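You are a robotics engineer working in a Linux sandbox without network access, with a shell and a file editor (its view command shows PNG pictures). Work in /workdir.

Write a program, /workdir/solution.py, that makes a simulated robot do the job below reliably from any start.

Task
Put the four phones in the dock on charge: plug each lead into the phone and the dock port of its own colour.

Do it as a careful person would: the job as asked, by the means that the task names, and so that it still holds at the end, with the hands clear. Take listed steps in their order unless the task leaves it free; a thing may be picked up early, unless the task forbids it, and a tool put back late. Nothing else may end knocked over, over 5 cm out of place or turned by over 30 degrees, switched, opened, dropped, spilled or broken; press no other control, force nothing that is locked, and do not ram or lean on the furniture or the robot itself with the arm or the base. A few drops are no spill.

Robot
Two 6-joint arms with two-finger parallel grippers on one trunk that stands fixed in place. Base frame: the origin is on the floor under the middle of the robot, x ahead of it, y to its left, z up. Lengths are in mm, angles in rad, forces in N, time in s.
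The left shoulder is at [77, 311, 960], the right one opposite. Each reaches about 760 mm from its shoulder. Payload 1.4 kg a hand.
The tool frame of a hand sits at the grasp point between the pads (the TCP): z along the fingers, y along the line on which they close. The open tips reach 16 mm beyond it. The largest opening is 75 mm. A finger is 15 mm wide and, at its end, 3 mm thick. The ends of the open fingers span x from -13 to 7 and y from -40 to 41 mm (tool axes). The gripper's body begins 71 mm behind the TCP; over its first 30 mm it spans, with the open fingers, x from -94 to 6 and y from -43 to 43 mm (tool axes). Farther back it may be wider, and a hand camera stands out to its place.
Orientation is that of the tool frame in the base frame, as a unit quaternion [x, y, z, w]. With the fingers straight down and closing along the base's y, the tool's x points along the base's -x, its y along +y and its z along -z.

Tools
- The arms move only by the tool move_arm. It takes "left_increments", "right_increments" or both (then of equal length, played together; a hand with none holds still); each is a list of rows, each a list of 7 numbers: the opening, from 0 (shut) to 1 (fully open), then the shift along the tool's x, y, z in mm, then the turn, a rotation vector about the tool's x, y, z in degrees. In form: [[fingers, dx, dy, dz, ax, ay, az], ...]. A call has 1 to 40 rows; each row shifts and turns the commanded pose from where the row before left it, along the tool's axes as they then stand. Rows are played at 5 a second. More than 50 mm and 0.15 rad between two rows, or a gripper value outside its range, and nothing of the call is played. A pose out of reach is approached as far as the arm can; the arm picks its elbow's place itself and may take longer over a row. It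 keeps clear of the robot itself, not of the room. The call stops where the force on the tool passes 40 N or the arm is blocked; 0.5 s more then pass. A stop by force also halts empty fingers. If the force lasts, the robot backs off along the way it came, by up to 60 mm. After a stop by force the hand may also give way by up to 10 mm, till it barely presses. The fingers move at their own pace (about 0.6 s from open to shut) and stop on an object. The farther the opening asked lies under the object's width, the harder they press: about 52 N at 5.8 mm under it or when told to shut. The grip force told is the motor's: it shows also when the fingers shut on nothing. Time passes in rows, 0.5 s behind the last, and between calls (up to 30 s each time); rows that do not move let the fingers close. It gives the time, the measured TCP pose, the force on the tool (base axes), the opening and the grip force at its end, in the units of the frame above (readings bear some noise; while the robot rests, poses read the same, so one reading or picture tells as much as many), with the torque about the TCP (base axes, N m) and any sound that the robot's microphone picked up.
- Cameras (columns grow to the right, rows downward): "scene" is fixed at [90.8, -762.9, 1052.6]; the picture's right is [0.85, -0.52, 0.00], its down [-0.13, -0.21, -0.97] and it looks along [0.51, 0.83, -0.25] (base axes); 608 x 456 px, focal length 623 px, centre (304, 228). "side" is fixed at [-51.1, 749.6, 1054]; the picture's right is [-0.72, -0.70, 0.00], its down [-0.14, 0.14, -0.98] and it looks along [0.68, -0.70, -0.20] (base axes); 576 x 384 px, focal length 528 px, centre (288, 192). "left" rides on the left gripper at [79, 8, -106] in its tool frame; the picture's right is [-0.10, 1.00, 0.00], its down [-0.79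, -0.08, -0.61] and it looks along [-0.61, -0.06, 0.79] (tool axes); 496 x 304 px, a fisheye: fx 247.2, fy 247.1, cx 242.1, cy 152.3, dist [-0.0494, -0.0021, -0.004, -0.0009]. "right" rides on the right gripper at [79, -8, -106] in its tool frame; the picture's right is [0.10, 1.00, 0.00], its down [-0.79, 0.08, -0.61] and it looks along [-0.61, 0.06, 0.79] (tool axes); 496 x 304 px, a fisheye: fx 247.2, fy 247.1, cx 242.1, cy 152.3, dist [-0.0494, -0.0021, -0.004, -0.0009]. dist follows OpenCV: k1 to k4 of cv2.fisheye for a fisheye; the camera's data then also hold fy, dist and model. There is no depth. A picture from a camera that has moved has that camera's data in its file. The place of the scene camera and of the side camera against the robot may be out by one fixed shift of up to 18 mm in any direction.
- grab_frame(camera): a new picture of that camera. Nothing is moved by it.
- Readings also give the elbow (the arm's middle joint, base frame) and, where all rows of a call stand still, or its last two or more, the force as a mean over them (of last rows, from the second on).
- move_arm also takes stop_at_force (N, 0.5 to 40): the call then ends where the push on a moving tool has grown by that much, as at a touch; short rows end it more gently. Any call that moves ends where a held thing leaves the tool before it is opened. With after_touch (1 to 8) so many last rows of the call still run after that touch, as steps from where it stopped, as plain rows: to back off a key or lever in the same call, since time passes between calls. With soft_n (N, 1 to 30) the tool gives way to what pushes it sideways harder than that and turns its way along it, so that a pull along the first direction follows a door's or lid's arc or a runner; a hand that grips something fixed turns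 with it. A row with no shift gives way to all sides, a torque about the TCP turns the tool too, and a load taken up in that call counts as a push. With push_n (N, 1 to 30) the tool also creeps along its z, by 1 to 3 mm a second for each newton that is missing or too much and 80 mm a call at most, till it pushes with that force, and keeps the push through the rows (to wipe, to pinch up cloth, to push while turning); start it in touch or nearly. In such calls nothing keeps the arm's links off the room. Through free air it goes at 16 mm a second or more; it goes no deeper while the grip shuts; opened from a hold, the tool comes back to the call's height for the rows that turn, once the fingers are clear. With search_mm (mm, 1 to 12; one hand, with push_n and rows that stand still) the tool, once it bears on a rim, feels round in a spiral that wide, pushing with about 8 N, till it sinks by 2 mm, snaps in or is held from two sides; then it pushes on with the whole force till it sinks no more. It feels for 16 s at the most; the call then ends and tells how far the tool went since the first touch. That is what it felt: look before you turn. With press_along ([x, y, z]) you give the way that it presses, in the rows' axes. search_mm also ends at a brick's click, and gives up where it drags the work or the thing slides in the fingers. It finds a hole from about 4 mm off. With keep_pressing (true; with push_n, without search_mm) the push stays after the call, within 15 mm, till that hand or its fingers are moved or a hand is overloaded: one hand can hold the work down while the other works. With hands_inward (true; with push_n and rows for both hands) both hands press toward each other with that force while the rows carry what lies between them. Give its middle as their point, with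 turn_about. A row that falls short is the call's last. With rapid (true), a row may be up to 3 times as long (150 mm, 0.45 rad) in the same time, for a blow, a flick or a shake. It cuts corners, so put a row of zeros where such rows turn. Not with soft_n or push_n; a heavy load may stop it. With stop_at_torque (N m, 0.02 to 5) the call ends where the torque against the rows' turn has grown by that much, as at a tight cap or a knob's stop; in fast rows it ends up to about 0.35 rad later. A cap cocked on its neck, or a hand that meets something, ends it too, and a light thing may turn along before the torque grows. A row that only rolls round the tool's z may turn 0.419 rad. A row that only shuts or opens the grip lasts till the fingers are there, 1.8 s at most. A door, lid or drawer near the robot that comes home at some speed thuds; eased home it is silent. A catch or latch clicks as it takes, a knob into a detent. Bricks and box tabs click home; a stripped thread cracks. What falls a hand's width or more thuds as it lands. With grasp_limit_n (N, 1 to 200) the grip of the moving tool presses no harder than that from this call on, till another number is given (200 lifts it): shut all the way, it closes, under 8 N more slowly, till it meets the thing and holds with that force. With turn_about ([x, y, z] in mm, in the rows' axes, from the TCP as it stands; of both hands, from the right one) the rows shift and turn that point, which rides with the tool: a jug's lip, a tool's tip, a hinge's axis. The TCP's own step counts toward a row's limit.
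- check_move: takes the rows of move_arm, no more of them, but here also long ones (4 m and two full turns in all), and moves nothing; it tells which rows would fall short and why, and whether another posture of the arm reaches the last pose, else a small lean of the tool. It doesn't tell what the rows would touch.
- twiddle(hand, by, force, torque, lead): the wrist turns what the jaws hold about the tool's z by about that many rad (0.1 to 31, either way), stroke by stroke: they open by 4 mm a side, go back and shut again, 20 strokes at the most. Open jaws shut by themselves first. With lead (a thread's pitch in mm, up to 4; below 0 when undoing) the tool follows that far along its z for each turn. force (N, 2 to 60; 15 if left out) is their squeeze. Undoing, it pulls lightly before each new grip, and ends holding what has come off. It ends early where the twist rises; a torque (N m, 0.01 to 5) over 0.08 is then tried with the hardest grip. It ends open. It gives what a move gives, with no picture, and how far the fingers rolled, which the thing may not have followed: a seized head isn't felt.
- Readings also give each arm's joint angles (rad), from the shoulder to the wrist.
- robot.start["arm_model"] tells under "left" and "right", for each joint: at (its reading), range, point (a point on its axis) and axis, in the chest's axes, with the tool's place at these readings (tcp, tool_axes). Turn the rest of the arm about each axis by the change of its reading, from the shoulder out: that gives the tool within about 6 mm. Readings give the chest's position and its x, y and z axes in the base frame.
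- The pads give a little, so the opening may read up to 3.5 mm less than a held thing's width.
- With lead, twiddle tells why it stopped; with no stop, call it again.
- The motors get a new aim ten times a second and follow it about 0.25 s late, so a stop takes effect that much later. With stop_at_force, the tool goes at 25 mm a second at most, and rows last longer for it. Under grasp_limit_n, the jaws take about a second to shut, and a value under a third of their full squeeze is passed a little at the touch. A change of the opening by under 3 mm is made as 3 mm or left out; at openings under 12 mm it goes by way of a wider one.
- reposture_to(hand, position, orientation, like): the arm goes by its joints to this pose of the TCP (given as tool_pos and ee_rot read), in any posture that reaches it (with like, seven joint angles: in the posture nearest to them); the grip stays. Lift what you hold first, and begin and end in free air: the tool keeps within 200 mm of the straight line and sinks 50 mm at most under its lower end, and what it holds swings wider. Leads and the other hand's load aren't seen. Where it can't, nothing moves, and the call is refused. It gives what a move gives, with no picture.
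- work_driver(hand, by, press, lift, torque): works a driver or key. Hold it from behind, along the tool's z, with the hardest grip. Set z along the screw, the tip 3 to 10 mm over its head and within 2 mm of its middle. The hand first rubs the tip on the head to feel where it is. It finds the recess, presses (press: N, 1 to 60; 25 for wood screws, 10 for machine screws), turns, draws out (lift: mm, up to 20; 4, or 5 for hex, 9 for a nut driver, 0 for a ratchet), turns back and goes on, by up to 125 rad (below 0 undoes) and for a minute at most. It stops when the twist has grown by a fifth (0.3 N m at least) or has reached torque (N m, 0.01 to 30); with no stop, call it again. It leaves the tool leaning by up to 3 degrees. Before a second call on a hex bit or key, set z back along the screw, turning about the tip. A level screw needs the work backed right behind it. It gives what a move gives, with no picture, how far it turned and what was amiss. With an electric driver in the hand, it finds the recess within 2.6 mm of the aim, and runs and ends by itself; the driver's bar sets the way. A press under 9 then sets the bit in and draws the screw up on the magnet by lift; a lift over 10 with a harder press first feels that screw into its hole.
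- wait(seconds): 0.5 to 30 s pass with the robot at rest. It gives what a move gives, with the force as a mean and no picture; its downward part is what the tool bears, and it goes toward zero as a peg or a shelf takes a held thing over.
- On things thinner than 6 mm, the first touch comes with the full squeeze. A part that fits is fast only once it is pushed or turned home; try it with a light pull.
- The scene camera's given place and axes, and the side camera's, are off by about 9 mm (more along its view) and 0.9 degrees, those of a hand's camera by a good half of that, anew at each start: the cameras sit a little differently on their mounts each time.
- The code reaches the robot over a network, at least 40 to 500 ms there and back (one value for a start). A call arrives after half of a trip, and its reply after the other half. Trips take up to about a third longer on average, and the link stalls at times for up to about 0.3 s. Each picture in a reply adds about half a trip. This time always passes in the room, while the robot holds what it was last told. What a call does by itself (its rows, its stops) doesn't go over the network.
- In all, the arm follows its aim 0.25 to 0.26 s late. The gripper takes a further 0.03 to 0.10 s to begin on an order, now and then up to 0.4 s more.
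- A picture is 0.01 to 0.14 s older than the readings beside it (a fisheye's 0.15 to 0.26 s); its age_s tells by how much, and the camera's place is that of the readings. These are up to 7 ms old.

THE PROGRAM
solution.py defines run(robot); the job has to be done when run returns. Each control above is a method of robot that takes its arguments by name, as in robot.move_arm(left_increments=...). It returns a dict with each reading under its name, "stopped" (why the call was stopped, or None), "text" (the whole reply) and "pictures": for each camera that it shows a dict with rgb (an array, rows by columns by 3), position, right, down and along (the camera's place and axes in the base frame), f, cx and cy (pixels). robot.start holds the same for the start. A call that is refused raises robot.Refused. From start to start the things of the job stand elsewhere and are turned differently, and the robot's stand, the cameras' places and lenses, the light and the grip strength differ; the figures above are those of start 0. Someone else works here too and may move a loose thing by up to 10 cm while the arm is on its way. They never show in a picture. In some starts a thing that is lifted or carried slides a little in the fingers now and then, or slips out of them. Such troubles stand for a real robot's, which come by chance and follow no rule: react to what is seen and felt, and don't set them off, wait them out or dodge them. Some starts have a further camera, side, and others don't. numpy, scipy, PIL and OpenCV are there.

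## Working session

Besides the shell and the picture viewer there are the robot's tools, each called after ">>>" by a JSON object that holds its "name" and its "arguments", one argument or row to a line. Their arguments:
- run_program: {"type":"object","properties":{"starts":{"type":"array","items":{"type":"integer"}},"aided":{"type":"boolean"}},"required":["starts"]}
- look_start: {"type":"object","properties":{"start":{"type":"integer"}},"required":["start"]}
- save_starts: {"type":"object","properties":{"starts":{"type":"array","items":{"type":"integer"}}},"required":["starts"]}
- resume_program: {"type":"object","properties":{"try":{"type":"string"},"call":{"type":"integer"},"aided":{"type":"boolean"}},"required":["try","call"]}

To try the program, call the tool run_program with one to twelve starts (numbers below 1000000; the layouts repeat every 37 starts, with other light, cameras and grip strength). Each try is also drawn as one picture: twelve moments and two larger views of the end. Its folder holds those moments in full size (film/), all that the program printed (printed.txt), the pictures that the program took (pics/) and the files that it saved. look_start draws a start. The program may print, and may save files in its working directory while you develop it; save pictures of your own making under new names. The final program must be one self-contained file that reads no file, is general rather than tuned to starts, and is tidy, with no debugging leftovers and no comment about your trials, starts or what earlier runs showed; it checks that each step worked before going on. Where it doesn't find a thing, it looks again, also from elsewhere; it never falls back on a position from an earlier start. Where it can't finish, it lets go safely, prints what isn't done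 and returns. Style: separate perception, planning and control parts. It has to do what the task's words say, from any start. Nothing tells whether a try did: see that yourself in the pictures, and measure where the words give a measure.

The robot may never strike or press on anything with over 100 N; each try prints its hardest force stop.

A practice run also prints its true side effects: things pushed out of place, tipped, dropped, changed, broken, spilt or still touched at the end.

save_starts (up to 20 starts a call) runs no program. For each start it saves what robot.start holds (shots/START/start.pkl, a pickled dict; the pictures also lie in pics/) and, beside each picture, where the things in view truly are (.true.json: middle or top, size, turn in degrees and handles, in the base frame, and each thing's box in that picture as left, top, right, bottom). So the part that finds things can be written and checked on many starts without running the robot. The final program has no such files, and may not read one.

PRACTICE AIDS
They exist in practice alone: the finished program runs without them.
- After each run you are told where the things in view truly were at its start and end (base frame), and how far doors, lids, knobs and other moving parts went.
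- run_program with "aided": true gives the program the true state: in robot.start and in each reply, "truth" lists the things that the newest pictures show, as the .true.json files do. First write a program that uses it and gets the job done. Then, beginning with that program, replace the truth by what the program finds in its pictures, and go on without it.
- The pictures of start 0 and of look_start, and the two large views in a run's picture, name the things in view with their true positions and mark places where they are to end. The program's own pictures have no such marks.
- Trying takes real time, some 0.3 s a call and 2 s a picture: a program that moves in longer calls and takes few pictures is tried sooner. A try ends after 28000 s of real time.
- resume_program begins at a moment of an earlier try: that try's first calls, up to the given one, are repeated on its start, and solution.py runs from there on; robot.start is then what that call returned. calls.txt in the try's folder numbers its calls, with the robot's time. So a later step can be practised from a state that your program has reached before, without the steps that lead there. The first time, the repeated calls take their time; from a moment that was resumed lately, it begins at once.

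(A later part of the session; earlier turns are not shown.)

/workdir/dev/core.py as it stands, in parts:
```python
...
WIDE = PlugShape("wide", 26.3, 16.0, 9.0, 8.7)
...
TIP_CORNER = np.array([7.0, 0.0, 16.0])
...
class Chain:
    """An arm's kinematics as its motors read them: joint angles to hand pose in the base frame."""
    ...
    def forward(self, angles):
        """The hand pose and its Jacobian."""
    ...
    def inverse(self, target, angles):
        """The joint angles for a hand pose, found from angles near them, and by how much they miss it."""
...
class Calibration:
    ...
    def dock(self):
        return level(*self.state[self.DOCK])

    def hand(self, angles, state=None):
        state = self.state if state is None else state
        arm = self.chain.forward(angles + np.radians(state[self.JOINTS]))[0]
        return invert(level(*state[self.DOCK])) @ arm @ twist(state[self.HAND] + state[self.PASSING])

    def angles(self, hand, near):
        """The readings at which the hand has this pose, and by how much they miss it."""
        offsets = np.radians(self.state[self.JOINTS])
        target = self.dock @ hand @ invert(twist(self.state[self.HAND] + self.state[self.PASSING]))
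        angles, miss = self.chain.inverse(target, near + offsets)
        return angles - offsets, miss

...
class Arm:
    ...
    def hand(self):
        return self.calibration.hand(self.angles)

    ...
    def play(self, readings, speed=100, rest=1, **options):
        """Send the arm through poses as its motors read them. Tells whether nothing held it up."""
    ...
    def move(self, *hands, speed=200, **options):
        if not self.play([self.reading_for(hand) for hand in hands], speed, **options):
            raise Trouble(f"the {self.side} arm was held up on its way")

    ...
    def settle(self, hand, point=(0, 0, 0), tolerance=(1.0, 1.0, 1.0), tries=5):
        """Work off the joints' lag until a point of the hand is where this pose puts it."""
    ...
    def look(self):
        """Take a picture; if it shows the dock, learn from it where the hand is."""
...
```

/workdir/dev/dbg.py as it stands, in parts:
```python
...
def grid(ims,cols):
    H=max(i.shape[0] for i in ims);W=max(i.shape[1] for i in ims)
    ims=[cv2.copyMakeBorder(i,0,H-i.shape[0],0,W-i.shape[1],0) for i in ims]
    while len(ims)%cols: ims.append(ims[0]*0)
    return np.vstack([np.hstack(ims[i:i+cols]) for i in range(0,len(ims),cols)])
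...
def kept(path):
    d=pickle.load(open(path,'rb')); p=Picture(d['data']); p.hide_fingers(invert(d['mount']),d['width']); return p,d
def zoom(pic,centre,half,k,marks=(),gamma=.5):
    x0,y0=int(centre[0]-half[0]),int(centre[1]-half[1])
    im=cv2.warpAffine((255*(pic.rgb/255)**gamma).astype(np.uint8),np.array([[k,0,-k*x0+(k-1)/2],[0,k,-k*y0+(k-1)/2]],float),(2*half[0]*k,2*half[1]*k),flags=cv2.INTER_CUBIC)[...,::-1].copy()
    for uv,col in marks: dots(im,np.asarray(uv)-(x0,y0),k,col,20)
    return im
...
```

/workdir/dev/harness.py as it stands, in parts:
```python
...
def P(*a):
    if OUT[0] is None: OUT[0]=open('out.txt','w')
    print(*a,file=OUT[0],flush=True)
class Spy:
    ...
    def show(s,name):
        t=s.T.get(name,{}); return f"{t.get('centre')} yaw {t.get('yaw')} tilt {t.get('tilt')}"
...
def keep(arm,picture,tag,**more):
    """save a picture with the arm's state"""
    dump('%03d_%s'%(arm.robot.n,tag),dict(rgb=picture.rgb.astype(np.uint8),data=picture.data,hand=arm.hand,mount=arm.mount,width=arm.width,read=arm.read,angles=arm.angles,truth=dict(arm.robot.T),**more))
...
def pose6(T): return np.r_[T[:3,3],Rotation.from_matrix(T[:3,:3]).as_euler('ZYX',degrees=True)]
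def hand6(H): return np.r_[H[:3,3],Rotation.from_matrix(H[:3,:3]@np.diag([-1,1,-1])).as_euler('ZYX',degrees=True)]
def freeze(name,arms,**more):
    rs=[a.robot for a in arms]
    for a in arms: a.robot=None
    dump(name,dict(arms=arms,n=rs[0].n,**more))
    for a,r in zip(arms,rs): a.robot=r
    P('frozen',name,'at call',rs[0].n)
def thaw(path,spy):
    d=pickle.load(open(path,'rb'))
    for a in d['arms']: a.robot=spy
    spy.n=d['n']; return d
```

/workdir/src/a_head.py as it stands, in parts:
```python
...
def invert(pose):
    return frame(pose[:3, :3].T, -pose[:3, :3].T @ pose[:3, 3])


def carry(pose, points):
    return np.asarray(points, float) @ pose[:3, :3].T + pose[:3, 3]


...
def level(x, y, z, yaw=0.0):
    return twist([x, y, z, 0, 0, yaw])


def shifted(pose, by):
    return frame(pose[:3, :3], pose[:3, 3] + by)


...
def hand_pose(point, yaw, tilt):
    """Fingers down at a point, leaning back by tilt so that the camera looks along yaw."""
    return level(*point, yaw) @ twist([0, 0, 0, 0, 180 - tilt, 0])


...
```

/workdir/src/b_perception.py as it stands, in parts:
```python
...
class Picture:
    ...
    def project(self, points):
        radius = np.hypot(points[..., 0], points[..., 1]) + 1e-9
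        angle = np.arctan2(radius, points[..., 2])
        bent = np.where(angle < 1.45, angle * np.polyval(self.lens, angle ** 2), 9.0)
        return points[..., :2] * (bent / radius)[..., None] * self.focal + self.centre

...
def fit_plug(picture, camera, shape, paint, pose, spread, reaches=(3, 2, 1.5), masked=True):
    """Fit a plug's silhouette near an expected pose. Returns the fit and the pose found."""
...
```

```bash
cd /workdir; cat $(ls -d runs/* | tail -1)/out.txt
```

```text
held 0.8 [-0.17 -0.01 -0.17  0.03  0.65  0.33]
== offset 0 0 looks 3 [-1.87  0.85 -0.5   0.08 -0.26 -0.01]
     [-1.46  1.41 -0.49  0.22 -0.25  0.07] [0.9, -0.9, -0.9]
     [-0.8   1.86 -0.08  0.14 -0.03  0.21] [-2.2, 0.5, 1.9]
     [ 0.22  1.79 -0.09  0.14  0.23  0.21] [-2.9, 1.8, 0.7]
     [ 0.43  1.72 -0.46 -0.11  0.6   0.15] [-5.3, 1.5, 3.1]
     [ 0.48  1.86 -0.55 -0.08  0.82  0.26] [-5.9, 1.5, 3.8]
   seen [-0.27  1.1   0.02 -0.36  0.73  0.25] [ 0.33 -0.26  0.48] [404.0, 77.0, 742.0] yaw -88.0 tilt 90
== offset 0 1 looks 2 [-3.07  0.22  1.28 -0.37  0.    0.02]
     [-0.97 -0.48  2.43 -0.28 -0.13 -0.13] [-2.8, 0.4, -0.8]
     [-0.12  0.05  1.72 -0.28  0.14 -0.13] [-2.5, 1.4, 1.1]
     [-0.63  0.    0.45 -0.33  0.61  0.12] [-5.5, 2.0, 4.3]
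     [ 0.2   0.3   0.91 -0.5   0.87 -0.09] [-2.5, -0.2, 1.0]
     [ 0.14  0.25  1.01 -0.39  1.1  -0.12] [-3.3, 0.9, 0.3]
   seen [-0.45 -0.56  0.86 -0.59  1.11 -0.15] [ 0.35 -0.43  1.79] [404.0, 75.0, 743.0] yaw -89.0 tilt 88
== offset 0 2 looks 3 [-1.89  1.13  2.14  0.45  0.15 -0.11]
     [-1.7   0.92  2.54  0.45  0.15 -0.11] [-1.0, 0.8, -0.8]
     [-1.17  0.36  1.59  0.42  0.4   0.26] [-1.5, 1.9, -0.1]
     [-1.07  0.35  1.59  0.42  0.4   0.26] [-2.4, 1.7, 0.8]
     [0.7  1.42 1.24 0.5  0.62 0.58] [-6.5, 1.8, 2.0]
     [0.87 1.45 1.47 0.26 0.74 0.52] [-3.4, 0.6, 1.6]
   seen [-0.13  0.19  1.35 -0.13  0.71  0.38] [ 0.2  -0.51  3.12] [404.0, 76.0, 743.0] yaw -88.0 tilt 87
== offset 0 3 looks 3 [-1.96 -1.37  3.9  -0.25 -0.22 -0.16]
     [-0.49 -1.24  4.17 -0.08 -0.1   0.03] [-2.3, 1.4, 1.1]
     [-0.13 -0.37  2.43 -0.06  0.52  0.14] [-4.8, 3.2, 1.5]
     [ 0.01 -0.29  2.32 -0.06  0.78  0.14] [-3.2, 0.9, 0.6]
     [ 0.11 -0.16  2.57  0.06  1.12  0.11] [-4.4, 1.3, 1.1]
     [ 0.49  0.17  1.67 -0.17  1.6   0.16] [-3.8, 1.4, 2.1]
   seen [-0.51 -1.04  1.43 -0.41  1.56  0.1 ] [ 0.41 -0.62  3.16] [404.0, 75.0, 743.0] yaw -88.0 tilt 87
== offset 0 -1 looks 3 [-1.17 -1.04 -1.26 -0.04  0.01 -0.12]
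     [-0.77 -0.94 -1.94 -0.15  0.39 -0.1 ] [-3.9, -0.4, 12.2]
     [-0.66 -0.37 -2.03 -0.29  0.73 -0.18] [-4.7, 0.2, 11.2]
     [-0.36 -0.11 -2.21 -0.29  1.1  -0.18] [-3.6, -0.3, 11.5]
     [-0.3   0.11 -3.56 -0.55  1.62 -0.24] [-4.8, -0.8, 11.6]
     [-0.16  0.19 -3.85 -0.41  1.85 -0.16] [-6.1, -0.4, 12.8]
   seen [-0.97 -0.8  -4.16 -0.74  1.9  -0.35] [ 0.58 -0.53 -0.29] [403.0, 75.0, 739.0] yaw -89.0 tilt 96
== offset 0 -2 looks 3 [-1.84 -0.52 -1.48  0.02  0.21 -0.08]
     [-0.85 -1.42 -1.04 -0.01  0.1  -0.19] [-1.3, 1.7, 1.0]
     [-0.05 -0.74 -1.45  0.16  0.22  0.  ] [-2.3, 1.7, 1.7]
     [-0.93  0.07 -2.76 -0.06  0.95  0.06] [-2.3, 1.9, 0.2]
     [ 0.33  0.27 -2.9  -0.06  1.07  0.05] [-3.1, 1.6, 2.1]
     [ 0.73  0.21 -2.94 -0.14  1.43  0.19] [-4.9, 0.6, 3.7]
   seen [ 0.17 -0.03 -3.03 -0.17  1.4   0.24] [ 1.    0.18 -5.29] [404.0, 76.0, 740.0] yaw -88.0 tilt 95
== offset 1 0 looks 3 [-2.47  0.55  0.7   0.16 -0.29  0.16]
     [ 0.12  0.63  1.94  0.38 -0.39  0.09] [-2.7, 1.2, 0.3]
     [ 0.39  0.89  1.11  0.38 -0.27  0.09] [-2.4, 1.3, 0.2]
     [0.72 0.92 0.11 0.43 0.31 0.32] [-3.0, 0.9, 0.6]
     [ 0.88  1.25 -0.18  0.35  0.79  0.47] [-3.0, 1.4, 1.0]
     [ 1.1   1.22 -1.89  0.16  1.4   0.64] [-2.8, 1.6, 1.1]
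   seen [-0.39 -0.32 -2.36 -0.25  1.27  0.6 ] [ 1.15 -0.02 -4.54] [404.0, 76.0, 741.0] yaw -88.0 tilt 94
== offset 2 0 looks 1 [-2.49  2.26 -0.15 -0.07  0.18  0.06]
     [-1.37  3.1   0.24  0.04  0.19  0.03] [-1.1, -0.1, -1.2]
     [-0.57  3.47 -0.24 -0.07  0.19  0.05] [-2.3, 0.8, 0.0]
     [-0.41  3.97 -0.83  0.02  0.78  0.39] [-3.5, 1.0, 0.7]
     [-0.33  4.92 -1.43  0.03  1.26  0.39] [-4.0, 0.0, 0.1]
     [-0.44  4.81 -1.95 -0.05  1.62  0.53] [-4.1, 2.0, 1.8]
   seen [-0.71  4.51 -1.97 -0.18  1.64  0.42] [ 1.05 -0.   -4.38] [403.0, 80.0, 741.0] yaw -88.0 tilt 94
== offset -1.2 0 looks 3 [-1.65 -0.45 -0.12  0.12 -0.15  0.1 ]
     [ 0.37 -0.32  0.23  0.12 -0.26  0.08] [-2.6, 0.7, -0.2]
     [-0.03  0.95 -1.63  0.03  0.23  0.23] [-2.8, 0.4, 2.0]
     [ 0.52  0.56 -1.37  0.06  0.37  0.34] [-2.9, 1.1, 1.2]
     [ 1.33  0.51 -1.86  0.03  0.6   0.23] [-2.8, -1.8, 3.8]
     [ 1.53  0.62 -1.79 -0.    0.86  0.12] [-4.6, -0.1, 4.4]
   seen [ 0.31 -0.54 -1.8  -0.39  0.74  0.06] [ 0.91 -0.12 -2.66] [404.0, 75.0, 741.0] yaw -88.0 tilt 93
== offset -2.4 0 looks 3 [-2.88 -3.02  0.63 -0.13 -0.16 -0.04]
     [-0.18 -3.02  1.28 -0.02 -0.26 -0.08] [-1.0, 0.1, -0.6]
     [ 0.19 -2.9   0.94 -0.25  0.11 -0.02] [-4.0, 1.6, 1.1]
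     [ 0.41 -2.52 -0.09 -0.47  0.95  0.04] [-3.0, 0.4, 1.2]
     [ 0.63 -2.47 -0.47 -0.47  1.18  0.04] [-3.2, 0.9, -1.0]
     [ 0.66 -2.36 -0.66 -0.65  1.33 -0.16] [-2.9, -0.9, -0.2]
   seen [-0.74 -3.83 -1.14 -1.05  1.3  -0.24] [ 0.57  0.05 -2.6 ] [403.0, 73.0, 742.0] yaw -89.0 tilt 92
100.16973352432251
```

```bash
cd /workdir; cat > dev/t19.py <<'E'
from dbg import *
fs=sorted(glob.glob(sys.argv[1]+'/*probe.pkl'))
ims=[]
for f in fs[:12]:
    p,d=kept(f); C=invert(d['hand']@d['mount'])
    fit,pose=fit_plug(p,d['mount'],WIDE,1,d['held'],[1.5,.5,.5,.5,4,1.5],masked=False)
    hole=p.project(carry(C,[[0,82+y,22+z] for y in(-6.6,6.6) for z in (-2.8,2.8)]))
    tip=p.project(carry(fit.pose,[[8.7,y,2.25] for y in(-6,6)]))
    print(carry(d['hand']@pose,[8.7,0,0])-(0,82,22))
    ims.append(zoom(p,p.project(carry(C,[0,82,26])),(17,22),8,[(hole,(255,255,255)),(tip,(0,255,0))],.45))
cv2.imwrite('v/a.png',grid(ims,5))
E
python3 dev/t19.py runs/010_start10
```

```text
[ 0.04  0.83 -0.45]
[-0.21 -0.58 -0.28]
[-0.1   0.27 -0.39]
[-0.36 -1.65 -0.41]
[-0.26 -0.97 -4.2 ]
[ 1.38  0.08 -0.78]
[ 0.93 -0.76 -0.59]
[ 0.55  4.08 -0.27]
[ 1.34 -1.07 -0.87]
[-0.07 -4.01 -0.07]
```

View /workdir/v/a.png

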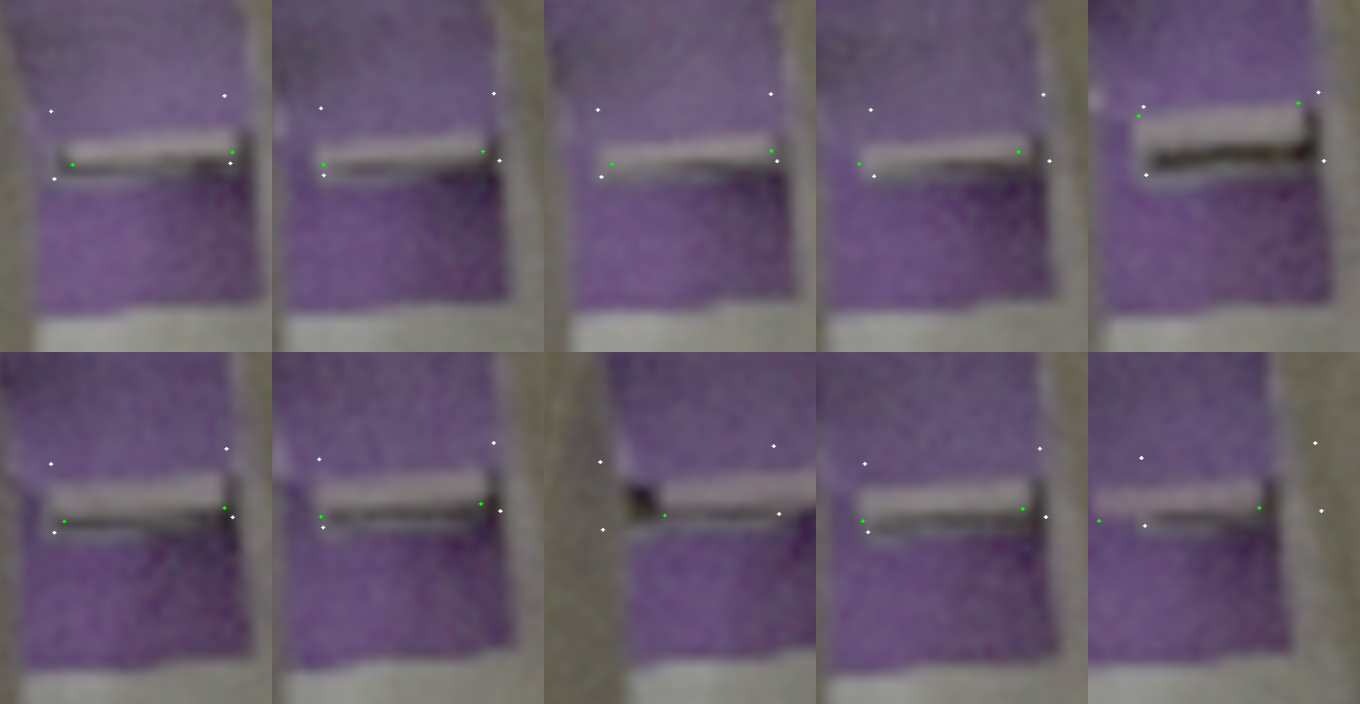

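```bash
cd /workdir; cat > solution.py <<'E'
import sys; sys.path.insert(0,'/workdir/dev')
from harness import *
def run(robot):
    robot=Spy(robot); d=thaw('/workdir/runs/009_start10/port.pkl',robot); a=d['arms'][0]; held=d['held']; shape=WIDE
    a.play([],rest=1); pic=a.look()
    f,held=fit_plug(pic,a.mount,shape,1,held@level(1,0,0),[2.5,.3,.3,.3,1,.7],masked=False); P('held',f.share,f.values)
    port=level(0,82,22); tip=carry(held,[shape.tip,0,0])
    def at(x,y=0,z=0): return port@level(x-shape.tip,y,z)@invert(held)
    def state(h=None): return pose6(invert(port)@a.hand@(held if h is None else h)@level(shape.tip,0,0))
    def nudge(hand,dF,gain=1):
        qc=a.chain.inverse(a.command,a.angles)[0]; J=a.chain.forward(a.angles)[1]
        F=a.calibration.dock[:3,:3]@dF; W=np.r_[F,np.cross(a.read[:3,:3]@tip,F)]
        qc=qc+gain*(a.calibration.angles(hand,a.angles)[0]-a.angles)+J.T@W/Chain.STIFFNESS
        a.play([a.chain.forward(qc)[0]],speed=25)
    def see():
        a.play([],rest=1); pre=state(); pic=a.look(); keep(a,pic,'probe',held=held)
        f,h=fit_plug(pic,a.mount,shape,1,held,[1.5,.5,.5,.5,4,1.5],masked=False)
        P('   read',pre[:3],'seen',state(),'plug',state(h)[[0,1,2,4]],robot.last['left_force'],robot.show('wide purple plug'))
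    a.move(at(-4,0,0.4),speed=40)
    for k in range(8):
        nudge(at(-1.5,0,.4),np.zeros(3),.7); nudge(at(-1.5,0,.4),np.zeros(3),.7); a.look(); s=state(); P('align',s)
        if abs(s[1])<.35 and abs(s[2]-.4)<.45: break
    nudge(at(0.5,s[1],s[2]),np.zeros(3)); see()
    for i in range(9):
        s=state(); nudge(at(s[0],s[1],s[2]),np.array([2.5,0,0.])); P('F',2.5*(i+1)); see()
    P(time.time()-robot.t0)
E
```

```text
(no output)
```

>>> {"name": "resume_program", "arguments": {
  "try": "009_start10",
  "call": 30,
  "aided": true
}}

```text
start 10: the program ran to its end; ended at 65 s after 39 calls; force stops 0; side effects: ch purple lead a is still touched; picture: runs/011_start10/film.png
truly, at the start (base frame, mm): yellow lead middle [439.0, 392.0, 722.0]; wide yellow plug middle [527.0, 392.0, 724.0], turned -104.0 degrees; slim yellow plug middle [517.0, 351.0, 724.0], turned -104.0 degrees; purple lead middle [445.0, 279.0, 722.0]; wide purple plug middle [531.0, 293.0, 724.0], turned -94.0 degrees; slim purple plug middle [529.0, 251.0, 724.0], turned -94.0 degrees; green lead middle [424.0, -238.0, 722.0]; wide green plug middle [509.0, -215.0, 724.0], turned -88.0 degrees; slim green plug middle [511.0, -257.0, 724.0], turned -88.0 degrees; orange lead middle [457.0, -323.0, 722.0]; wide orange plug middle [542.0, -300.0, 724.0], turned -89.0 degrees; slim orange plug middle [543.0, -342.0, 724.0], turned -89.0 degrees; orange phone middle [501.0, -126.0, 771.0], turned -88.0 degrees; green phone middle [498.0, -44.0, 771.0], turned -88.0 degrees; purple phone middle [496.0, 38.0, 771.0], turned -88.0 degrees; charging dock middle [500.0, -3.0, 748.0], turned -88.0 degrees
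truly, at the end (base frame, mm): yellow lead middle [439.0, 392.0, 722.0]; wide yellow plug middle [527.0, 392.0, 724.0], turned -104.0 degrees; slim yellow plug middle [517.0, 351.0, 724.0], turned -104.0 degrees; purple lead middle [364.0, 61.0, 731.0]; wide purple plug middle [439.0, 90.0, 754.0], turned -87.0 degrees; slim purple plug middle [382.0, 136.0, 724.0], turned -2.0 degrees; green lead middle [424.0, -238.0, 722.0]; wide green plug middle [509.0, -215.0, 724.0], turned -88.0 degrees; slim green plug middle [511.0, -257.0, 724.0], turned -88.0 degrees; orange lead middle [457.0, -323.0, 722.0]; wide orange plug middle [542.0, -300.0, 724.0], turned -89.0 degrees; slim orange plug middle [543.0, -342.0, 724.0], turned -89.0 degrees; purple phone middle [525.0, 44.0, 777.0], turned -95.0 degrees; yellow phone middle [531.0, 126.0, 777.0], turned -95.0 degrees; charging dock middle [523.0, 3.0, 754.0], turned -95.0 degrees; green phone middle [519.0, -38.0, 777.0], turned -95.0 degrees
```

```bash
cd /workdir; cat $(ls -d runs/* | tail -1)/out.txt
```

```text
held 0.7428571428571429 [-0.09 -0.11 -0.15  0.01  0.54  0.14]
align [-2.97 -1.16 -0.71 -0.47 -0.17  0.22]
align [-1.9  -0.28  0.13  0.03  0.04 -0.03]
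   read [-1.9   0.55  0.54] seen [-1.68  0.67  0.47  0.15  0.48  0.01] plug [-1.1   0.18  0.03  0.6 ] [-1.3, 0.4, 0.4] [403.0, 77.0, 742.0] yaw -88.0 tilt 91
F 2.5
   read [-0.3   1.5   0.47] seen [-0.9   1.53 -0.02 -0.22 -0.37  0.04] plug [-0.49  1.44 -0.39 -0.21] [0.9, -2.0, -3.7] [403.0, 77.0, 742.0] yaw -88.0 tilt 91
F 5.0
   read [0.12 1.82 0.64] seen [-0.62  1.6   0.14 -0.08  0.07  0.13] plug [-0.06  1.51 -0.3   0.22] [-5.4, 1.0, -4.7] [403.0, 77.0, 742.0] yaw -88.0 tilt 91
F 7.5
   read [0.71 1.41 0.55] seen [-0.12  1.05 -0.    0.13 -0.35 -0.16] plug [ 0.32  1.02 -0.39 -0.17] [-5.5, -3.0, -4.0] [404.0, 77.0, 742.0] yaw -88.0 tilt 91
F 10.0
   read [1.56 1.14 0.57] seen [ 0.53  0.97  0.29  0.13 -0.08 -0.05] plug [ 1.06  1.08 -0.17  0.07] [-7.2, -1.1, -8.1] [405.0, 77.0, 742.0] yaw -88.0 tilt 91
F 12.5
   read [1.83 0.87 0.51] seen [ 1.26  0.65  0.15 -0.08 -0.22  0.04] plug [ 1.77  1.05 -0.36  0.09] [-10.0, -0.5, -6.3] [405.0, 76.0, 742.0] yaw -88.0 tilt 91
F 15.0
   read [2.34 0.81 0.92] seen [1.5  0.62 0.42 0.19 0.01 0.  ] plug [ 1.8   0.54 -0.34  1.08] [-10.7, -1.9, -10.2] [406.0, 76.0, 742.0] yaw -88.0 tilt 90
F 17.5
   read [8.45 2.59 3.18] seen [ 3.91  1.28  1.94  1.46 -1.73 -0.11] plug [3.74 1.06 0.56 1.01] [-6.4, -1.5, -12.5] [412.0, 79.0, 743.0] yaw -87.0 tilt 88
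F 20.0
   read [18.57  5.94  8.69] seen [18.57  5.94  8.69  1.85 -3.66  0.99] plug [18.4   5.84  6.97 -0.46] [-4.7, 0.2, -13.4] [426.0, 85.0, 749.0] yaw -86.0 tilt 90
F 22.5
   read [31.47 10.08 13.74] seen [31.47 10.08 13.74  1.18 -3.32  1.02] plug [31.   10.31 12.    0.32] [-4.0, -0.9, -12.4] [439.0, 90.0, 754.0] yaw -87.0 tilt 89
23.115994453430176
```

```bash
cd /workdir; cat > solution.py <<'E'
import sys; sys.path.insert(0,'/workdir/dev')
from harness import *
def run(robot):
    robot=Spy(robot); d=thaw('/workdir/runs/009_start10/port.pkl',robot); a,b=d['arms']; held=d['held']; shape=WIDE
    def nudge(a,hand,dF,tip,gain=1):
        qc=a.chain.inverse(a.command,a.angles)[0]; J=a.chain.forward(a.angles)[1]
        F=a.calibration.dock[:3,:3]@dF; W=np.r_[F,np.cross(a.read[:3,:3]@tip,F)]
        qc=qc+gain*(a.calibration.angles(hand,a.angles)[0]-a.angles)+J.T@W/Chain.STIFFNESS
        a.play([a.chain.forward(qc)[0]],speed=25)
    def torques(a):
        r=robot.last; F=np.array(r[a.side+'_force']); T=np.array(r[a.side+'_ft_torque'])*1000; J=a.chain.forward(a.angles)[1]
        W=np.r_[F,T+np.cross(a.read[:3,:3]@-TIP_CORNER,F)]
        return -J.T@W/1000,(a.chain.inverse(a.command,a.angles)[0]-a.angles)*1000
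    b.opening=0; H=hand_pose((535,30,58),35,22)
    b.move(shifted(H,[0,-100,90]),shifted(H,[0,0,16])); b.settle(shifted(H,[0,0,16]))
    for i in range(14):
        z=b.hand[2,3]; b.play([shifted(b.command,[0,0,-2])],speed=20)
        if b.hand[2,3]-b.command[2,3]+720>4.5: break
    P('right touch',hand6(b.hand),robot.last['right_force'])
    for i in range(4):
        nudge(b,b.hand,np.array([-1.5,0,-6.]),np.zeros(3),0); P('   ',hand6(b.hand),robot.last['right_force'],*torques(b))
    a.play([],rest=1); pic=a.look()
    f,held=fit_plug(pic,a.mount,shape,1,held@level(1,0,0),[2.5,.3,.3,.3,1,.7],masked=False); P('held',f.share,f.values)
    freeze('held',[a,b],held=held)
    port=level(0,82,22); tip=carry(held,[shape.tip,0,0])
    def at(x,y=0,z=0): return port@level(x-shape.tip,y,z)@invert(held)
    def state(h=None): return pose6(invert(port)@a.hand@(held if h is None else h)@level(shape.tip,0,0))
    def see():
        a.play([],rest=1); pre=state(); pic=a.look(); keep(a,pic,'probe',held=held)
        f,h=fit_plug(pic,a.mount,shape,1,held,[1.5,.5,.5,.5,4,1.5],masked=False)
        P('   read',pre[:3],'seen',state(),'plug',state(h)[[0,1,2,4]],robot.last['left_force'],robot.show('wide purple plug'),robot.show('charging dock')); P('        ',*torques(a))
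    a.move(at(-4,0,0.4),speed=40)
    for k in range(8):
        nudge(a,at(-1.,-.5,.4),np.zeros(3),tip,.7); nudge(a,at(-1.,-.5,.4),np.zeros(3),tip,.7); a.look(); s=state(); P('align',s)
        if abs(s[1]+.5)<.35 and abs(s[2]-.4)<.45: break
    nudge(a,at(0.5,s[1],s[2]),np.zeros(3),tip); see()
    for i in range(11):
        s=state()
        if s[0]>7.5 or a.sighting is None: break
        nudge(a,at(s[0],s[1],0),np.array([2.5,0,0.]),tip); P('F',2.5*(i+1)); see()
    P(time.time()-robot.t0)
E
```

```text
(no output)
```

>>> {"name": "resume_program", "arguments": {
  "try": "009_start10",
  "call": 30,
  "aided": true
}}

```text
start 10: the program ran to its end; ended at 99 s after 77 calls; force stops 0; side effects: ch purple is still touched; ch purple lead a is still touched; picture: runs/012_start10/film.png
truly, at the start (base frame, mm): yellow lead middle [439.0, 392.0, 722.0]; wide yellow plug middle [527.0, 392.0, 724.0], turned -104.0 degrees; slim yellow plug middle [517.0, 351.0, 724.0], turned -104.0 degrees; purple lead middle [445.0, 279.0, 722.0]; wide purple plug middle [531.0, 293.0, 724.0], turned -94.0 degrees; slim purple plug middle [529.0, 251.0, 724.0], turned -94.0 degrees; green lead middle [424.0, -238.0, 722.0]; wide green plug middle [509.0, -215.0, 724.0], turned -88.0 degrees; slim green plug middle [511.0, -257.0, 724.0], turned -88.0 degrees; orange lead middle [457.0, -323.0, 722.0]; wide orange plug middle [542.0, -300.0, 724.0], turned -89.0 degrees; slim orange plug middle [543.0, -342.0, 724.0], turned -89.0 degrees; orange phone middle [501.0, -126.0, 771.0], turned -88.0 degrees; green phone middle [498.0, -44.0, 771.0], turned -88.0 degrees; purple phone middle [496.0, 38.0, 771.0], turned -88.0 degrees; charging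 dock middle [500.0, -3.0, 748.0], turned -88.0 degrees
truly, at the end (base frame, mm): yellow lead middle [439.0, 392.0, 722.0]; wide yellow plug middle [527.0, 392.0, 724.0], turned -104.0 degrees; slim yellow plug middle [517.0, 351.0, 724.0], turned -104.0 degrees; purple lead middle [328.0, 65.0, 727.0]; wide purple plug middle [408.0, 76.0, 742.0], turned -87.0 degrees; slim purple plug middle [375.0, 134.0, 724.0], turned -29.0 degrees; green lead middle [424.0, -238.0, 722.0]; wide green plug middle [509.0, -215.0, 724.0], turned -88.0 degrees; slim green plug middle [511.0, -257.0, 724.0], turned -88.0 degrees; orange lead middle [457.0, -323.0, 722.0]; wide orange plug middle [542.0, -300.0, 724.0], turned -89.0 degrees; slim orange plug middle [543.0, -342.0, 724.0], turned -89.0 degrees; purple phone middle [494.0, 39.0, 771.0], turned -88.0 degrees; charging dock middle [500.0, -3.0, 748.0], turned -88.0 degrees; green phone middle [498.0, -44.0, 771.0], turned -88.0 degrees; yellow phone middle [493.0, 120.0, 771.0], turned -88.0 degrees
```

```bash
cd /workdir; cat $(ls -d runs/* | tail -1)/out.txt
```

```text
right touch [532.14  29.78  63.84  35.14 -22.06  -0.22] [3.1, 1.5, 9.1]
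    [530.9   30.19  62.25  35.18 -21.69   0.14] [-3.4, -3.5, 13.4] [ 0.48  6.64  2.9  -0.54 -0.13  0.08] [ 2.46 15.34 12.98 27.91 -9.06  8.16]
    [529.02  29.96  60.35  35.21 -21.17   0.42] [-2.7, -4.4, 18.7] [ 1.16  9.56  4.47 -0.32 -0.31  0.1 ] [  4.25  14.09  40.51  51.17 -18.03  12.92]
    [525.62  29.3   56.86  35.13 -20.5    0.65] [1.9, -0.9, 24.4] [ 1.02 13.57  7.39  1.25 -0.19  0.07] [  4.71  32.93  21.36  97.67 -28.67  14.74]
    [523.34  28.44  50.58  35.15 -19.65   1.03] [3.0, -1.4, 27.2] [ 1.63 15.17  8.25  1.42 -0.41  0.12] [  7.62  19.09  57.31 117.2  -34.77  20.14]
held 0.7428571428571429 [-0.07 -0.2  -0.21  0.01  0.73 -0.2 ]
frozen held at call 49
align [-2.27 -1.67  0.79 -0.11 -0.2  -0.12]
align [-1.66 -0.93  0.2  -0.02  0.03  0.09]
align [-1.62 -0.32 -0.2   0.06  0.07  0.1 ]
align [-1.67 -0.09 -0.1   0.07  0.17  0.16]
align [-1.77  0.42  0.54  0.02 -0.08 -0.27]
align [-1.78 -0.08  0.06  0.05  0.01 -0.14]
align [-0.76 -0.77 -0.02 -0.2   0.34  0.27]
   read [ 0.03 -0.02 -0.32] seen [-0.29 -0.67 -0.14 -0.25  0.05  0.31] plug [ 0.34 -0.74 -0.55  0.09] [-0.8, -0.4, 3.3] [404.0, 76.0, 742.0] yaw -88.0 tilt 91 [500.0, -3.0, 748.0] yaw -88.0 tilt 0
         [-0.4   1.11  0.54  0.06  0.12  0.06] [ -2.58  -5.06   4.48 -23.59   1.3   -1.1 ]
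F 2.5
   read [ 1.36 -0.61  0.5 ] seen [ 0.76 -0.64 -0.    0.04 -0.13 -0.17] plug [ 1.41 -0.35 -0.48  0.18] [-3.8, 1.3, -1.6] [405.0, 75.0, 742.0] yaw -88.0 tilt 91 [500.0, -3.0, 748.0] yaw -88.0 tilt 0
         [-0.43 -1.35 -1.95 -0.96  0.3   0.03] [ -1.36  -5.9    1.16 -48.96  27.29   0.62]
F 5.0
   read [ 1.74 -0.61  0.66] seen [ 0.85 -0.71  0.12  0.12 -0.36  0.24] plug [ 1.56 -1.19 -0.38 -0.28] [-5.4, 1.5, -1.7] [405.0, 75.0, 742.0] yaw -87.0 tilt 91 [500.0, -3.0, 748.0] yaw -88.0 tilt 0
         [-0.7  -1.71 -2.59 -1.33  0.44  0.02] [ -6.03  -7.92   0.27 -80.44  41.57  -0.59]
F 7.5
   read [ 2.24 -0.37  0.34] seen [ 1.32 -0.62 -0.01 -0.08 -0.15  0.08] plug [ 2.13 -1.   -0.7   0.33] [-4.9, -1.5, -0.3] [406.0, 76.0, 742.0] yaw -88.0 tilt 91 [500.0, -3.0, 748.0] yaw -88.0 tilt 0
         [-1.65 -0.83 -1.43 -0.83  0.76 -0.03] [  -6.32   -9.86   -1.77 -109.7    62.24    1.81]
F 10.0
   read [ 3.2  -0.33  0.7 ] seen [ 2.51 -0.33  0.04  0.11 -0.32 -0.11] plug [ 3.2  -0.71 -0.64  0.15] [-6.9, -2.7, -3.8] [407.0, 76.0, 742.0] yaw -87.0 tilt 91 [500.0, -3.0, 748.0] yaw -88.0 tilt 0
         [-2.49 -2.47 -2.74 -1.39  1.2  -0.05] [  -6.27  -10.74   -5.89 -135.35   80.99    3.95]
F 12.5
   read [3.85 0.18 0.75] seen [ 2.92 -0.21  0.09  0.08 -0.25 -0.23] plug [ 3.7   0.19 -0.31 -0.31] [-7.6, -3.5, -6.2] [407.0, 76.0, 742.0] yaw -87.0 tilt 91 [500.0, -3.0, 748.0] yaw -88.0 tilt 0
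         [-2.9  -3.41 -3.35 -1.57  1.41 -0.09] [  -5.57   -9.69  -12.79 -160.63  101.37    2.09]
F 15.0
   read [ 3.81 -0.41  0.21] seen [ 3.38 -0.23  0.08  0.21 -0.21  0.1 ] plug [ 3.93 -0.1  -0.4   0.11] [-13.9, 1.4, -5.1] [408.0, 76.0, 742.0] yaw -87.0 tilt 90 [500.0, -3.0, 748.0] yaw -88.0 tilt 0
         [-2.64 -4.51 -6.35 -3.27  1.36  0.06] [  -8.85  -12.78  -13.67 -192.99  116.71    0.68]
F 17.5
   read [4.9  0.37 0.55] seen [ 3.98 -0.1   0.12  0.18 -0.08 -0.03] plug [ 4.78 -0.11  0.4  -1.4 ] [-16.2, 0.0, -7.4] [408.0, 76.0, 742.0] yaw -87.0 tilt 90 [500.0, -3.0, 748.0] yaw -88.0 tilt 0
         [-3.63 -5.59 -7.31 -3.65  1.76  0.03] [  -8.05  -14.89  -13.14 -228.59  135.71   -2.69]
   !! 96 None ['left hand out of reach, approached as far as the arm can: row 3 (row 3: the arm would meet the other arm; short by 4.0 mm and 0.017 rad)']
F 20.0
   read [ 4.08 -0.3   0.5 ] seen [ 3.83 -0.25  0.23  0.1  -0.37  0.18] plug [ 4.39 -0.14  0.53 -1.53] [-10.5, -3.5, -8.0] [408.0, 76.0, 742.0] yaw -87.0 tilt 90 [500.0, -3.0, 748.0] yaw -88.0 tilt 0
         [-3.6  -4.78 -4.95 -2.43  1.95 -0.08] [ 0.   -0.28 -0.05  0.34  0.    0.  ]
   !! 99 None ['left hand out of reach, approached as far as the arm can: row 1 (row 1: the arm would meet the other arm; short by 3.0 mm and 0.017 rad)']
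F 22.5
   read [ 3.83 -0.25  0.23] seen [ 3.8  -0.29  0.23  0.11 -0.34  0.18] plug [ 4.25 -0.53  0.15 -0.73] [-10.8, -2.4, -7.3] [408.0, 76.0, 742.0] yaw -87.0 tilt 90 [500.0, -3.0, 748.0] yaw -88.0 tilt 0
         [-3.28 -4.66 -5.13 -2.57  1.82 -0.06] [0. 0. 0. 0. 0. 0.]
   !! 102 None ['left hand out of reach, approached as far as the arm can: row 1 (row 1: the arm would meet the other arm; short by 3.0 mm and 0.017 rad)']
F 25.0
   read [ 3.83 -0.29  0.38] seen [ 3.78 -0.31  0.27  0.13 -0.44  0.18] plug [ 4.42 -0.45  0.48 -1.49] [-10.5, -3.1, -6.5] [408.0, 76.0, 742.0] yaw -87.0 tilt 90 [500.0, -3.0, 748.0] yaw -88.0 tilt 0
         [-3.47 -4.23 -4.68 -2.37  1.86 -0.06] [0. 0. 0. 0. 0. 0.]
   !! 105 None ['left hand out of reach, approached as far as the arm can: row 1 (row 1: the arm would meet the other arm; short by 4.0 mm and 0.017 rad)']
F 27.5
   read [ 3.78 -0.31  0.27] seen [ 3.76 -0.31  0.29  0.13 -0.44  0.18] plug [ 4.3  -0.46  0.4  -1.21] [-11.7, -1.7, -6.7] [408.0, 76.0, 742.0] yaw -87.0 tilt 90 [500.0, -3.0, 748.0] yaw -88.0 tilt 0
         [-3.3  -4.67 -5.48 -2.8   1.78  0.04] [0. 0. 0. 0. 0. 0.]
49.463021993637085
```

```bash
cd /workdir; cat >> dev/harness.py <<'E'
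def nudge(a,hand,dF,tip,gain=1):
    qc=a.chain.inverse(a.command,a.angles)[0]; J=a.chain.forward(a.angles)[1]
    F=a.calibration.dock[:3,:3]@dF; W=np.r_[F,np.cross(a.read[:3,:3]@tip,F)]
    qc=qc+gain*(a.calibration.angles(hand,a.angles)[0]-a.angles)+J.T@W/Chain.STIFFNESS
    return a.play([a.chain.forward(qc)[0]],speed=40)
def torques(a):
    r=a.robot.last; F=np.array(r[a.side+'_force']); T=np.array(r[a.side+'_ft_torque'])*1000; J=a.chain.forward(a.angles)[1]
    W=np.r_[F,T+np.cross(a.read[:3,:3]@-TIP_CORNER,F)]
    return (-J.T@W/1000)[:5],((a.chain.inverse(a.command,a.angles)[0]-a.angles)*1000)[:5].round(0)
E
cat > solution.py <<'E'
import sys; sys.path.insert(0,'/workdir/dev')
from harness import *
def run(robot):
    robot=Spy(robot); d=thaw('/workdir/runs/009_start10/port.pkl',robot); a,b=d['arms']; held=d['held']; shape=WIDE
    b.opening=0; H=hand_pose((530,-50,58),0,12)
    b.move(shifted(H,[0,-100,90]),shifted(H,[0,0,16])); b.settle(shifted(H,[0,0,16]))
    for i in range(14):
        z=b.hand[2,3]; b.play([shifted(b.command,[0,0,-2])],speed=20)
        if b.hand[2,3]-b.command[2,3]+720>4.5: break
    P('right touch',hand6(b.hand),robot.last['right_force'])
    for i in range(2):
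        nudge(b,b.hand,np.array([0,0,-14.]),np.zeros(3),0); P('   ',hand6(b.hand),robot.last['right_force'],*torques(b))
    a.play([],rest=1); pic=a.look()
    f,held=fit_plug(pic,a.mount,shape,1,held@level(1.4,0,0),[2.5,.3,.3,.3,1,.7],masked=False); P('held',f.share,f.values)
    freeze('held',[a,b],held=held)
    port=level(0,82,22); tip=carry(held,[shape.tip,0,0])
    def at(x,y=0,z=0): return port@level(x-shape.tip,y,z)@invert(held)
    def state(h=None): return pose6(invert(port)@a.hand@(held if h is None else h)@level(shape.tip,0,0))
    def see(tag):
        a.play([],rest=1); pre=state(); pic=a.look(); keep(a,pic,'probe',held=held)
        f,h=fit_plug(pic,a.mount,shape,1,held,[1.5,.5,.5,.5,4,1.5],masked=False)
        P(tag,'read',pre[:3],'seen',state()[:5],'plug',state(h)[[0,1,2,4]],robot.last['left_force'],robot.T['wide purple plug']['centre'],robot.T['charging dock']['centre'][0],*torques(a))
    for y,forces in ((-8,(0,4,8,12,8,4,0)),(-.4,(0,4,8,12,6,0,-3,0,8,16,20,24,28,32,20,10,0,-4,0))):
        a.move(at(-4,y,0.4),speed=40)
        for k in range(8 if y>-2 else 1):
            nudge(a,at(-1.,y,.4),np.zeros(3),tip,.7); nudge(a,at(-1.,y,.4),np.zeros(3),tip,.7); a.look(); s=state()
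            if abs(s[1]-y)<.5 and abs(s[2]-.4)<.5: break
        F=0
        for G in forces:
            s=state()
            if a.sighting is None: break
            if not nudge(a,at(s[0],s[1],0),np.array([G-F,0,0.]),tip): break
            F=G; see('F %3d'%F)
    P(time.time()-robot.t0)
E
```

```text
(no output)
```

>>> {"name": "resume_program", "arguments": {
  "try": "009_start10",
  "call": 30,
  "aided": true
}}

```text
start 10: the program ran to its end; ended at 135 s after 118 calls; force stops 0; side effects: ch purple lead a is still touched; ch green is still touched; picture: runs/013_start10/film.png
truly, at the start (base frame, mm): yellow lead middle [439.0, 392.0, 722.0]; wide yellow plug middle [527.0, 392.0, 724.0], turned -104.0 degrees; slim yellow plug middle [517.0, 351.0, 724.0], turned -104.0 degrees; purple lead middle [445.0, 279.0, 722.0]; wide purple plug middle [531.0, 293.0, 724.0], turned -94.0 degrees; slim purple plug middle [529.0, 251.0, 724.0], turned -94.0 degrees; green lead middle [424.0, -238.0, 722.0]; wide green plug middle [509.0, -215.0, 724.0], turned -88.0 degrees; slim green plug middle [511.0, -257.0, 724.0], turned -88.0 degrees; orange lead middle [457.0, -323.0, 722.0]; wide orange plug middle [542.0, -300.0, 724.0], turned -89.0 degrees; slim orange plug middle [543.0, -342.0, 724.0], turned -89.0 degrees; orange phone middle [501.0, -126.0, 771.0], turned -88.0 degrees; green phone middle [498.0, -44.0, 771.0], turned -88.0 degrees; purple phone middle [496.0, 38.0, 771.0], turned -88.0 degrees; charging dock middle [500.0, -3.0, 748.0], turned -88.0 degrees
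truly, at the end (base frame, mm): yellow lead middle [439.0, 392.0, 722.0]; wide yellow plug middle [527.0, 392.0, 724.0], turned -104.0 degrees; slim yellow plug middle [517.0, 351.0, 724.0], turned -104.0 degrees; purple lead middle [333.0, 62.0, 725.0]; wide purple plug middle [412.0, 77.0, 741.0], turned -88.0 degrees; slim purple plug middle [375.0, 133.0, 724.0], turned -25.0 degrees; green lead middle [424.0, -238.0, 722.0]; wide green plug middle [509.0, -215.0, 724.0], turned -88.0 degrees; slim green plug middle [511.0, -257.0, 724.0], turned -88.0 degrees; orange lead middle [457.0, -323.0, 722.0]; wide orange plug middle [542.0, -300.0, 724.0], turned -89.0 degrees; slim orange plug middle [543.0, -342.0, 724.0], turned -89.0 degrees; green phone middle [498.0, -44.0, 771.0], turned -88.0 degrees; orange phone middle [501.0, -126.0, 771.0], turned -88.0 degrees; charging dock middle [500.0, -3.0, 748.0], turned -88.0 degrees; yellow phone middle [493.0, 120.0, 771.0], turned -88.0 degrees
```

```bash
cd /workdir; cat $(ls -d runs/* | tail -1)/out.txt | tr -s ' '
```

```text
right touch [524.5 -51.96 60.39 -0.09 -12.06 -0.22] [3.3, 1.7, 10.1]
 [523.42 -52.99 57.23 -0.12 -11.48 0.01] [-3.2, -2.3, 22.1] [ 0.3 10.41 4.53 -1.04 0.09] [ 4. 31. 6. -4. 14.]
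 [519.35 -53.68 48.89 0.14 -10.55 -0.24] [1.4, 0.3, 30.3] [ 0.24 15.41 7.87 0.22 0.25] [ 3. 49. -4. 8. 25.]
held 0.8 [-0.43 -0.17 -0.21 0.02 0.62 0.16]
frozen held at call 50
F 0 read [-2.38 -8.7 -0.08] seen [-2.57 -8.89 -0.1 -0.03 0.07] plug [-2.12 -8.89 -0.43 0.19] [0.2, -0.4, 1.5] [402.0, 67.0, 742.0] 500.0 [-0.08 0.65 0.52 0.19 -0.02] [-1. -2. 4. -6. -1.]
F 4 read [-0.08 -8.38 0.73] seen [-1.08 -8.77 0.39 0.14 -0.52] plug [-0.66 -8.92 0.13 -0.56] [-5.7, 1.5, 0.1] [403.0, 67.0, 742.0] 500.0 [-0.82 -1.02 -2.2 -1.21 0.27] [ -5. -6. 1. -49. 29.]
F 8 read [ 0.68 -8.01 0.92] seen [-0.93 -8.63 0.14 0. -0.51] plug [-0.49 -8.5 -0.1 -0.55] [-8.1, -2.1, 1.0] [403.0, 67.0, 742.0] 500.0 [-2.59 -0.61 -1.84 -1.07 0.94] [ -9. -6. -6. -90. 59.]
F 12 read [ 0.36 -8.4 1.01] seen [-1.19 -8.5 0.36 -0.11 0.14] plug [-0.59 -9.03 0.04 0.01] [-12.8, -0.2, -0.3] [403.0, 68.0, 742.0] 500.0 [-3.08 -2.08 -4.18 -2.3 1.28] [ -10. -9. -3. -146. 100.]
F 8 read [-2.96 -9.22 0.44] seen [-1.94 -8.67 0.81 0.16 0.16] plug [-1.61 -8.26 0.52 0.17] [-5.8, 0.8, -1.6] [403.0, 68.0, 742.0] 500.0 [-1.15 -1.66 -2.52 -1.31 0.68] [ -9. -3. -2. -101. 59.]
F 4 read [-3.06 -8.99 -1.59] seen [-1.66 -8.85 -0.57 -0.15 0.07] plug [-1.12 -8.49 -0.8 -0.3 ] [-2.7, 0.0, 1.4] [403.0, 67.0, 741.0] 500.0 [-0.63 0.03 -0.63 -0.47 0.3 ] [ -5. -2. -4. -47. 21.]
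F 0 read [ -3.89 -11.67 -1.54] seen [ -2.04 -10.22 -1.03 0.08 0.62] plug [ -1.52 -10.22 -1.23 0.33] [1.3, 0.3, -0.3] [403.0, 66.0, 741.0] 500.0 [ 0.41 0.02 0.25 0.14 -0.19] [-4. -4. 4. -4. -7.]
F 0 read [-1.06 -0.28 -0.04] seen [-1.07 -0.29 -0.04 -0.06 -0.02] plug [-0.52 -0.83 -0.53 0.26] [0.6, -0.8, 0.0] [403.0, 76.0, 742.0] 500.0 [-0.1 0.12 0.33 0.15 0.04] [ 0. -3. -1. -8. 1.]
F 4 read [ 0.63 -0.07 0.92] seen [-0.33 -0.35 0.04 0.24 -0.42] plug [ 0.2 -0.88 -0.4 -0.27] [0.0, -0.4, -4.6] [404.0, 76.0, 742.0] 500.0 [-0.17 -1.88 -1.16 -0.44 0.29] [ -4. -5. -5. -53. 32.]
F 8 read [2.46 0.5 0.85] seen [ 1.12 -0.07 0.23 0.16 -0.32] plug [ 1.6 -0.29 -0.23 -0.03] [-8.1, 1.3, -6.4] [405.0, 76.0, 742.0] 500.0 [-1.39 -3.98 -4.61 -2.19 0.83] [ -7. -10. -1. -104. 61.]
F 12 read [3.03 0.74 0.49] seen [ 2.31 0.32 0.07 0.19 -0.52] plug [ 2.79 0.56 -0.66 0.29] [-8.7, -1.2, -4.6] [406.0, 76.0, 742.0] 500.0 [-2.39 -3.25 -3.93 -2. 1.23] [ -10. -11. -11. -140. 93.]
F 6 read [ 1.27 -0.39 -0.62] seen [ 2.13 0.04 0.21 -0.06 0.35] plug [ 2.74 -0.47 -0.61 1.2 ] [-3.1, -0.4, -6.6] [406.0, 76.0, 742.0] 500.0 [-0.81 -3.05 -2.57 -1.04 0.61] [ -3. -8. -5. -69. 44.]
F 0 read [-1.45 -2.32 -0.86] seen [ 1.17 -0.4 0.37 0.18 0.49] plug [ 1.57 -0.18 -0.16 0.89] [0.6, 1.7, -2.7] [406.0, 76.0, 742.0] 500.0 [ 0.67 -1.17 -0.9 -0.34 -0.15] [-3. -4. 1. -1. -7.]
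F -3 read [-10.39 1.25 -4.17] seen [-10.16 0.99 -4.52 -0.91 2.67] plug [-9.63 0.73 -5.04 3.05] [-2.1, 1.6, 0.6] [394.0, 77.0, 738.0] 500.0 [ 0.06 -0.29 -0.96 -0.56 -0.06] [-2. 0. -0. -3. -7.]
F 0 read [-0.9 -1.36 4.1 ] seen [-1.26 -1.33 4.6 0.48 -2.24] plug [-1.08 -1.32 4.09 -1.43] [1.4, -1.7, -1.5] [403.0, 75.0, 745.0] 500.0 [-0.26 -0.25 0.44 0.27 0.16] [ -5. -3. 2. -12. 0.]
F 8 read [2.04 1.17 3.67] seen [-0.7 -0.78 2.87 -0.32 -0.61] plug [-0.41 -1.18 2.3 0.17] [-9.4, 1.3, 3.3] [403.0, 75.0, 744.0] 500.0 [-1.76 -0.42 -2.71 -1.72 0.69] [ -7. 1. -5. -112. 67.]
F 16 read [6.44 0.88 2.34] seen [ 4.08 0.28 0.89 0.76 -1.25] plug [ 4.12 0.24 0.29 -0.25] [-16.2, -0.6, -2.7] [408.0, 76.0, 742.0] 500.0 [-3.86 -3.57 -5.88 -3.09 1.7 ] [ -12. -7. -8. -195. 120.]
F 20 read [9.66 0.37 1.82] seen [ 8.32 0.2 0.96 0.21 -1.08] plug [8.42 0.08 0.14 0.36] [-19.0, 1.3, -3.8] [412.0, 76.0, 742.0] 500.0 [-3.91 -4.72 -7.62 -4. 1.82] [ -16. -12. -9. -229. 139.]
F 24 read [9.43 1.23 0.97] seen [ 8.51 0.31 0.82 -0.09 -0.46] plug [ 8.87 -0.06 -0.09 0.96] [-17.1, -5.7, -2.3] [412.0, 76.0, 742.0] 500.0 [-5.84 -3.2 -5.1 -2.79 2.44] [ -18. -9. -23. -263. 173.]
F 28 read [9.56 0.42 1.49] seen [ 8.51 0.29 0.89 0.07 -0.16] plug [ 8.81 -0.14 0.02 1.21] [-26.2, 0.4, -2.5] [412.0, 76.0, 742.0] 500.0 [-5.86 -5.27 -9.53 -5.15 2.64] [ -21. -7. -29. -309. 210.]
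F 32 read [10.09 0.74 1.36] seen [8.61 0.41 0.82 0.08 0.21] plug [ 8.89 0.61 -0.05 1.62] [-29.5, -1.5, -3.2] [413.0, 76.0, 743.0] 500.0 [ -7.21 -5.89 -10.37 -5.61 3.1 ] [ -22. -9. -25. -367. 250.]
F 20 read [ 5.36 -0.44 -1.05] seen [ 7.96 -0.01 0.93 0.11 0.71] plug [ 8.37 -0.44 -0.09 2.28] [-16.3, -3.6, 1.6] [413.0, 76.0, 742.0] 500.0 [-4.97 -1.81 -4.42 -2.67 1.99] [ -13. -3. -12. -236. 137.]
F 10 read [ 4.77 -1.18 -0.82] seen [ 7.54 -0.35 1.04 0.09 0.42] plug [ 7.92 -0.5 0.29 1.46] [-9.1, -0.9, 8.7] [412.0, 77.0, 742.0] 500.0 [-2.34 1.98 -0.78 -1. 0.68] [ -8. 2. 1. -128. 41.]
F 0 read [ 4.31 -2.3 -1.01] seen [ 7.58 -0.45 0.88 -0.14 0.07] plug [ 7.73 -0.18 0.28 1.06] [-0.8, 0.5, 9.8] [412.0, 77.0, 742.0] 500.0 [ 0.09 3.67 2.01 0.56 -0.5 ] [ -1. 11. 3. -4. -45.]
F -4 read [ 5.82 -1.94 -0.24] seen [ 7.64 -0.42 0.68 -0.07 0.4 ] plug [ 7.9 -0.64 0.21 1. ] [-2.0, 3.1, 12.8] [412.0, 77.0, 742.0] 500.0 [ 0.66 4.49 1.82 0.34 -0.85] [ 2. 14. 11. 35. -71.]
F 0 read [ 9.41 1.06 -0.24] seen [ 8.04 -0.05 -1.11 -0.25 -0.17] plug [ 8.76 -0.42 0.27 -3.9 ] [-6.1, 3.5, 15.2] [412.0, 77.0, 741.0] 500.0 [-0.1 4.67 0.86 -0.33 -0.5 ] [ 4. 8. 12. -19. -34.]
84.4431700706482
```

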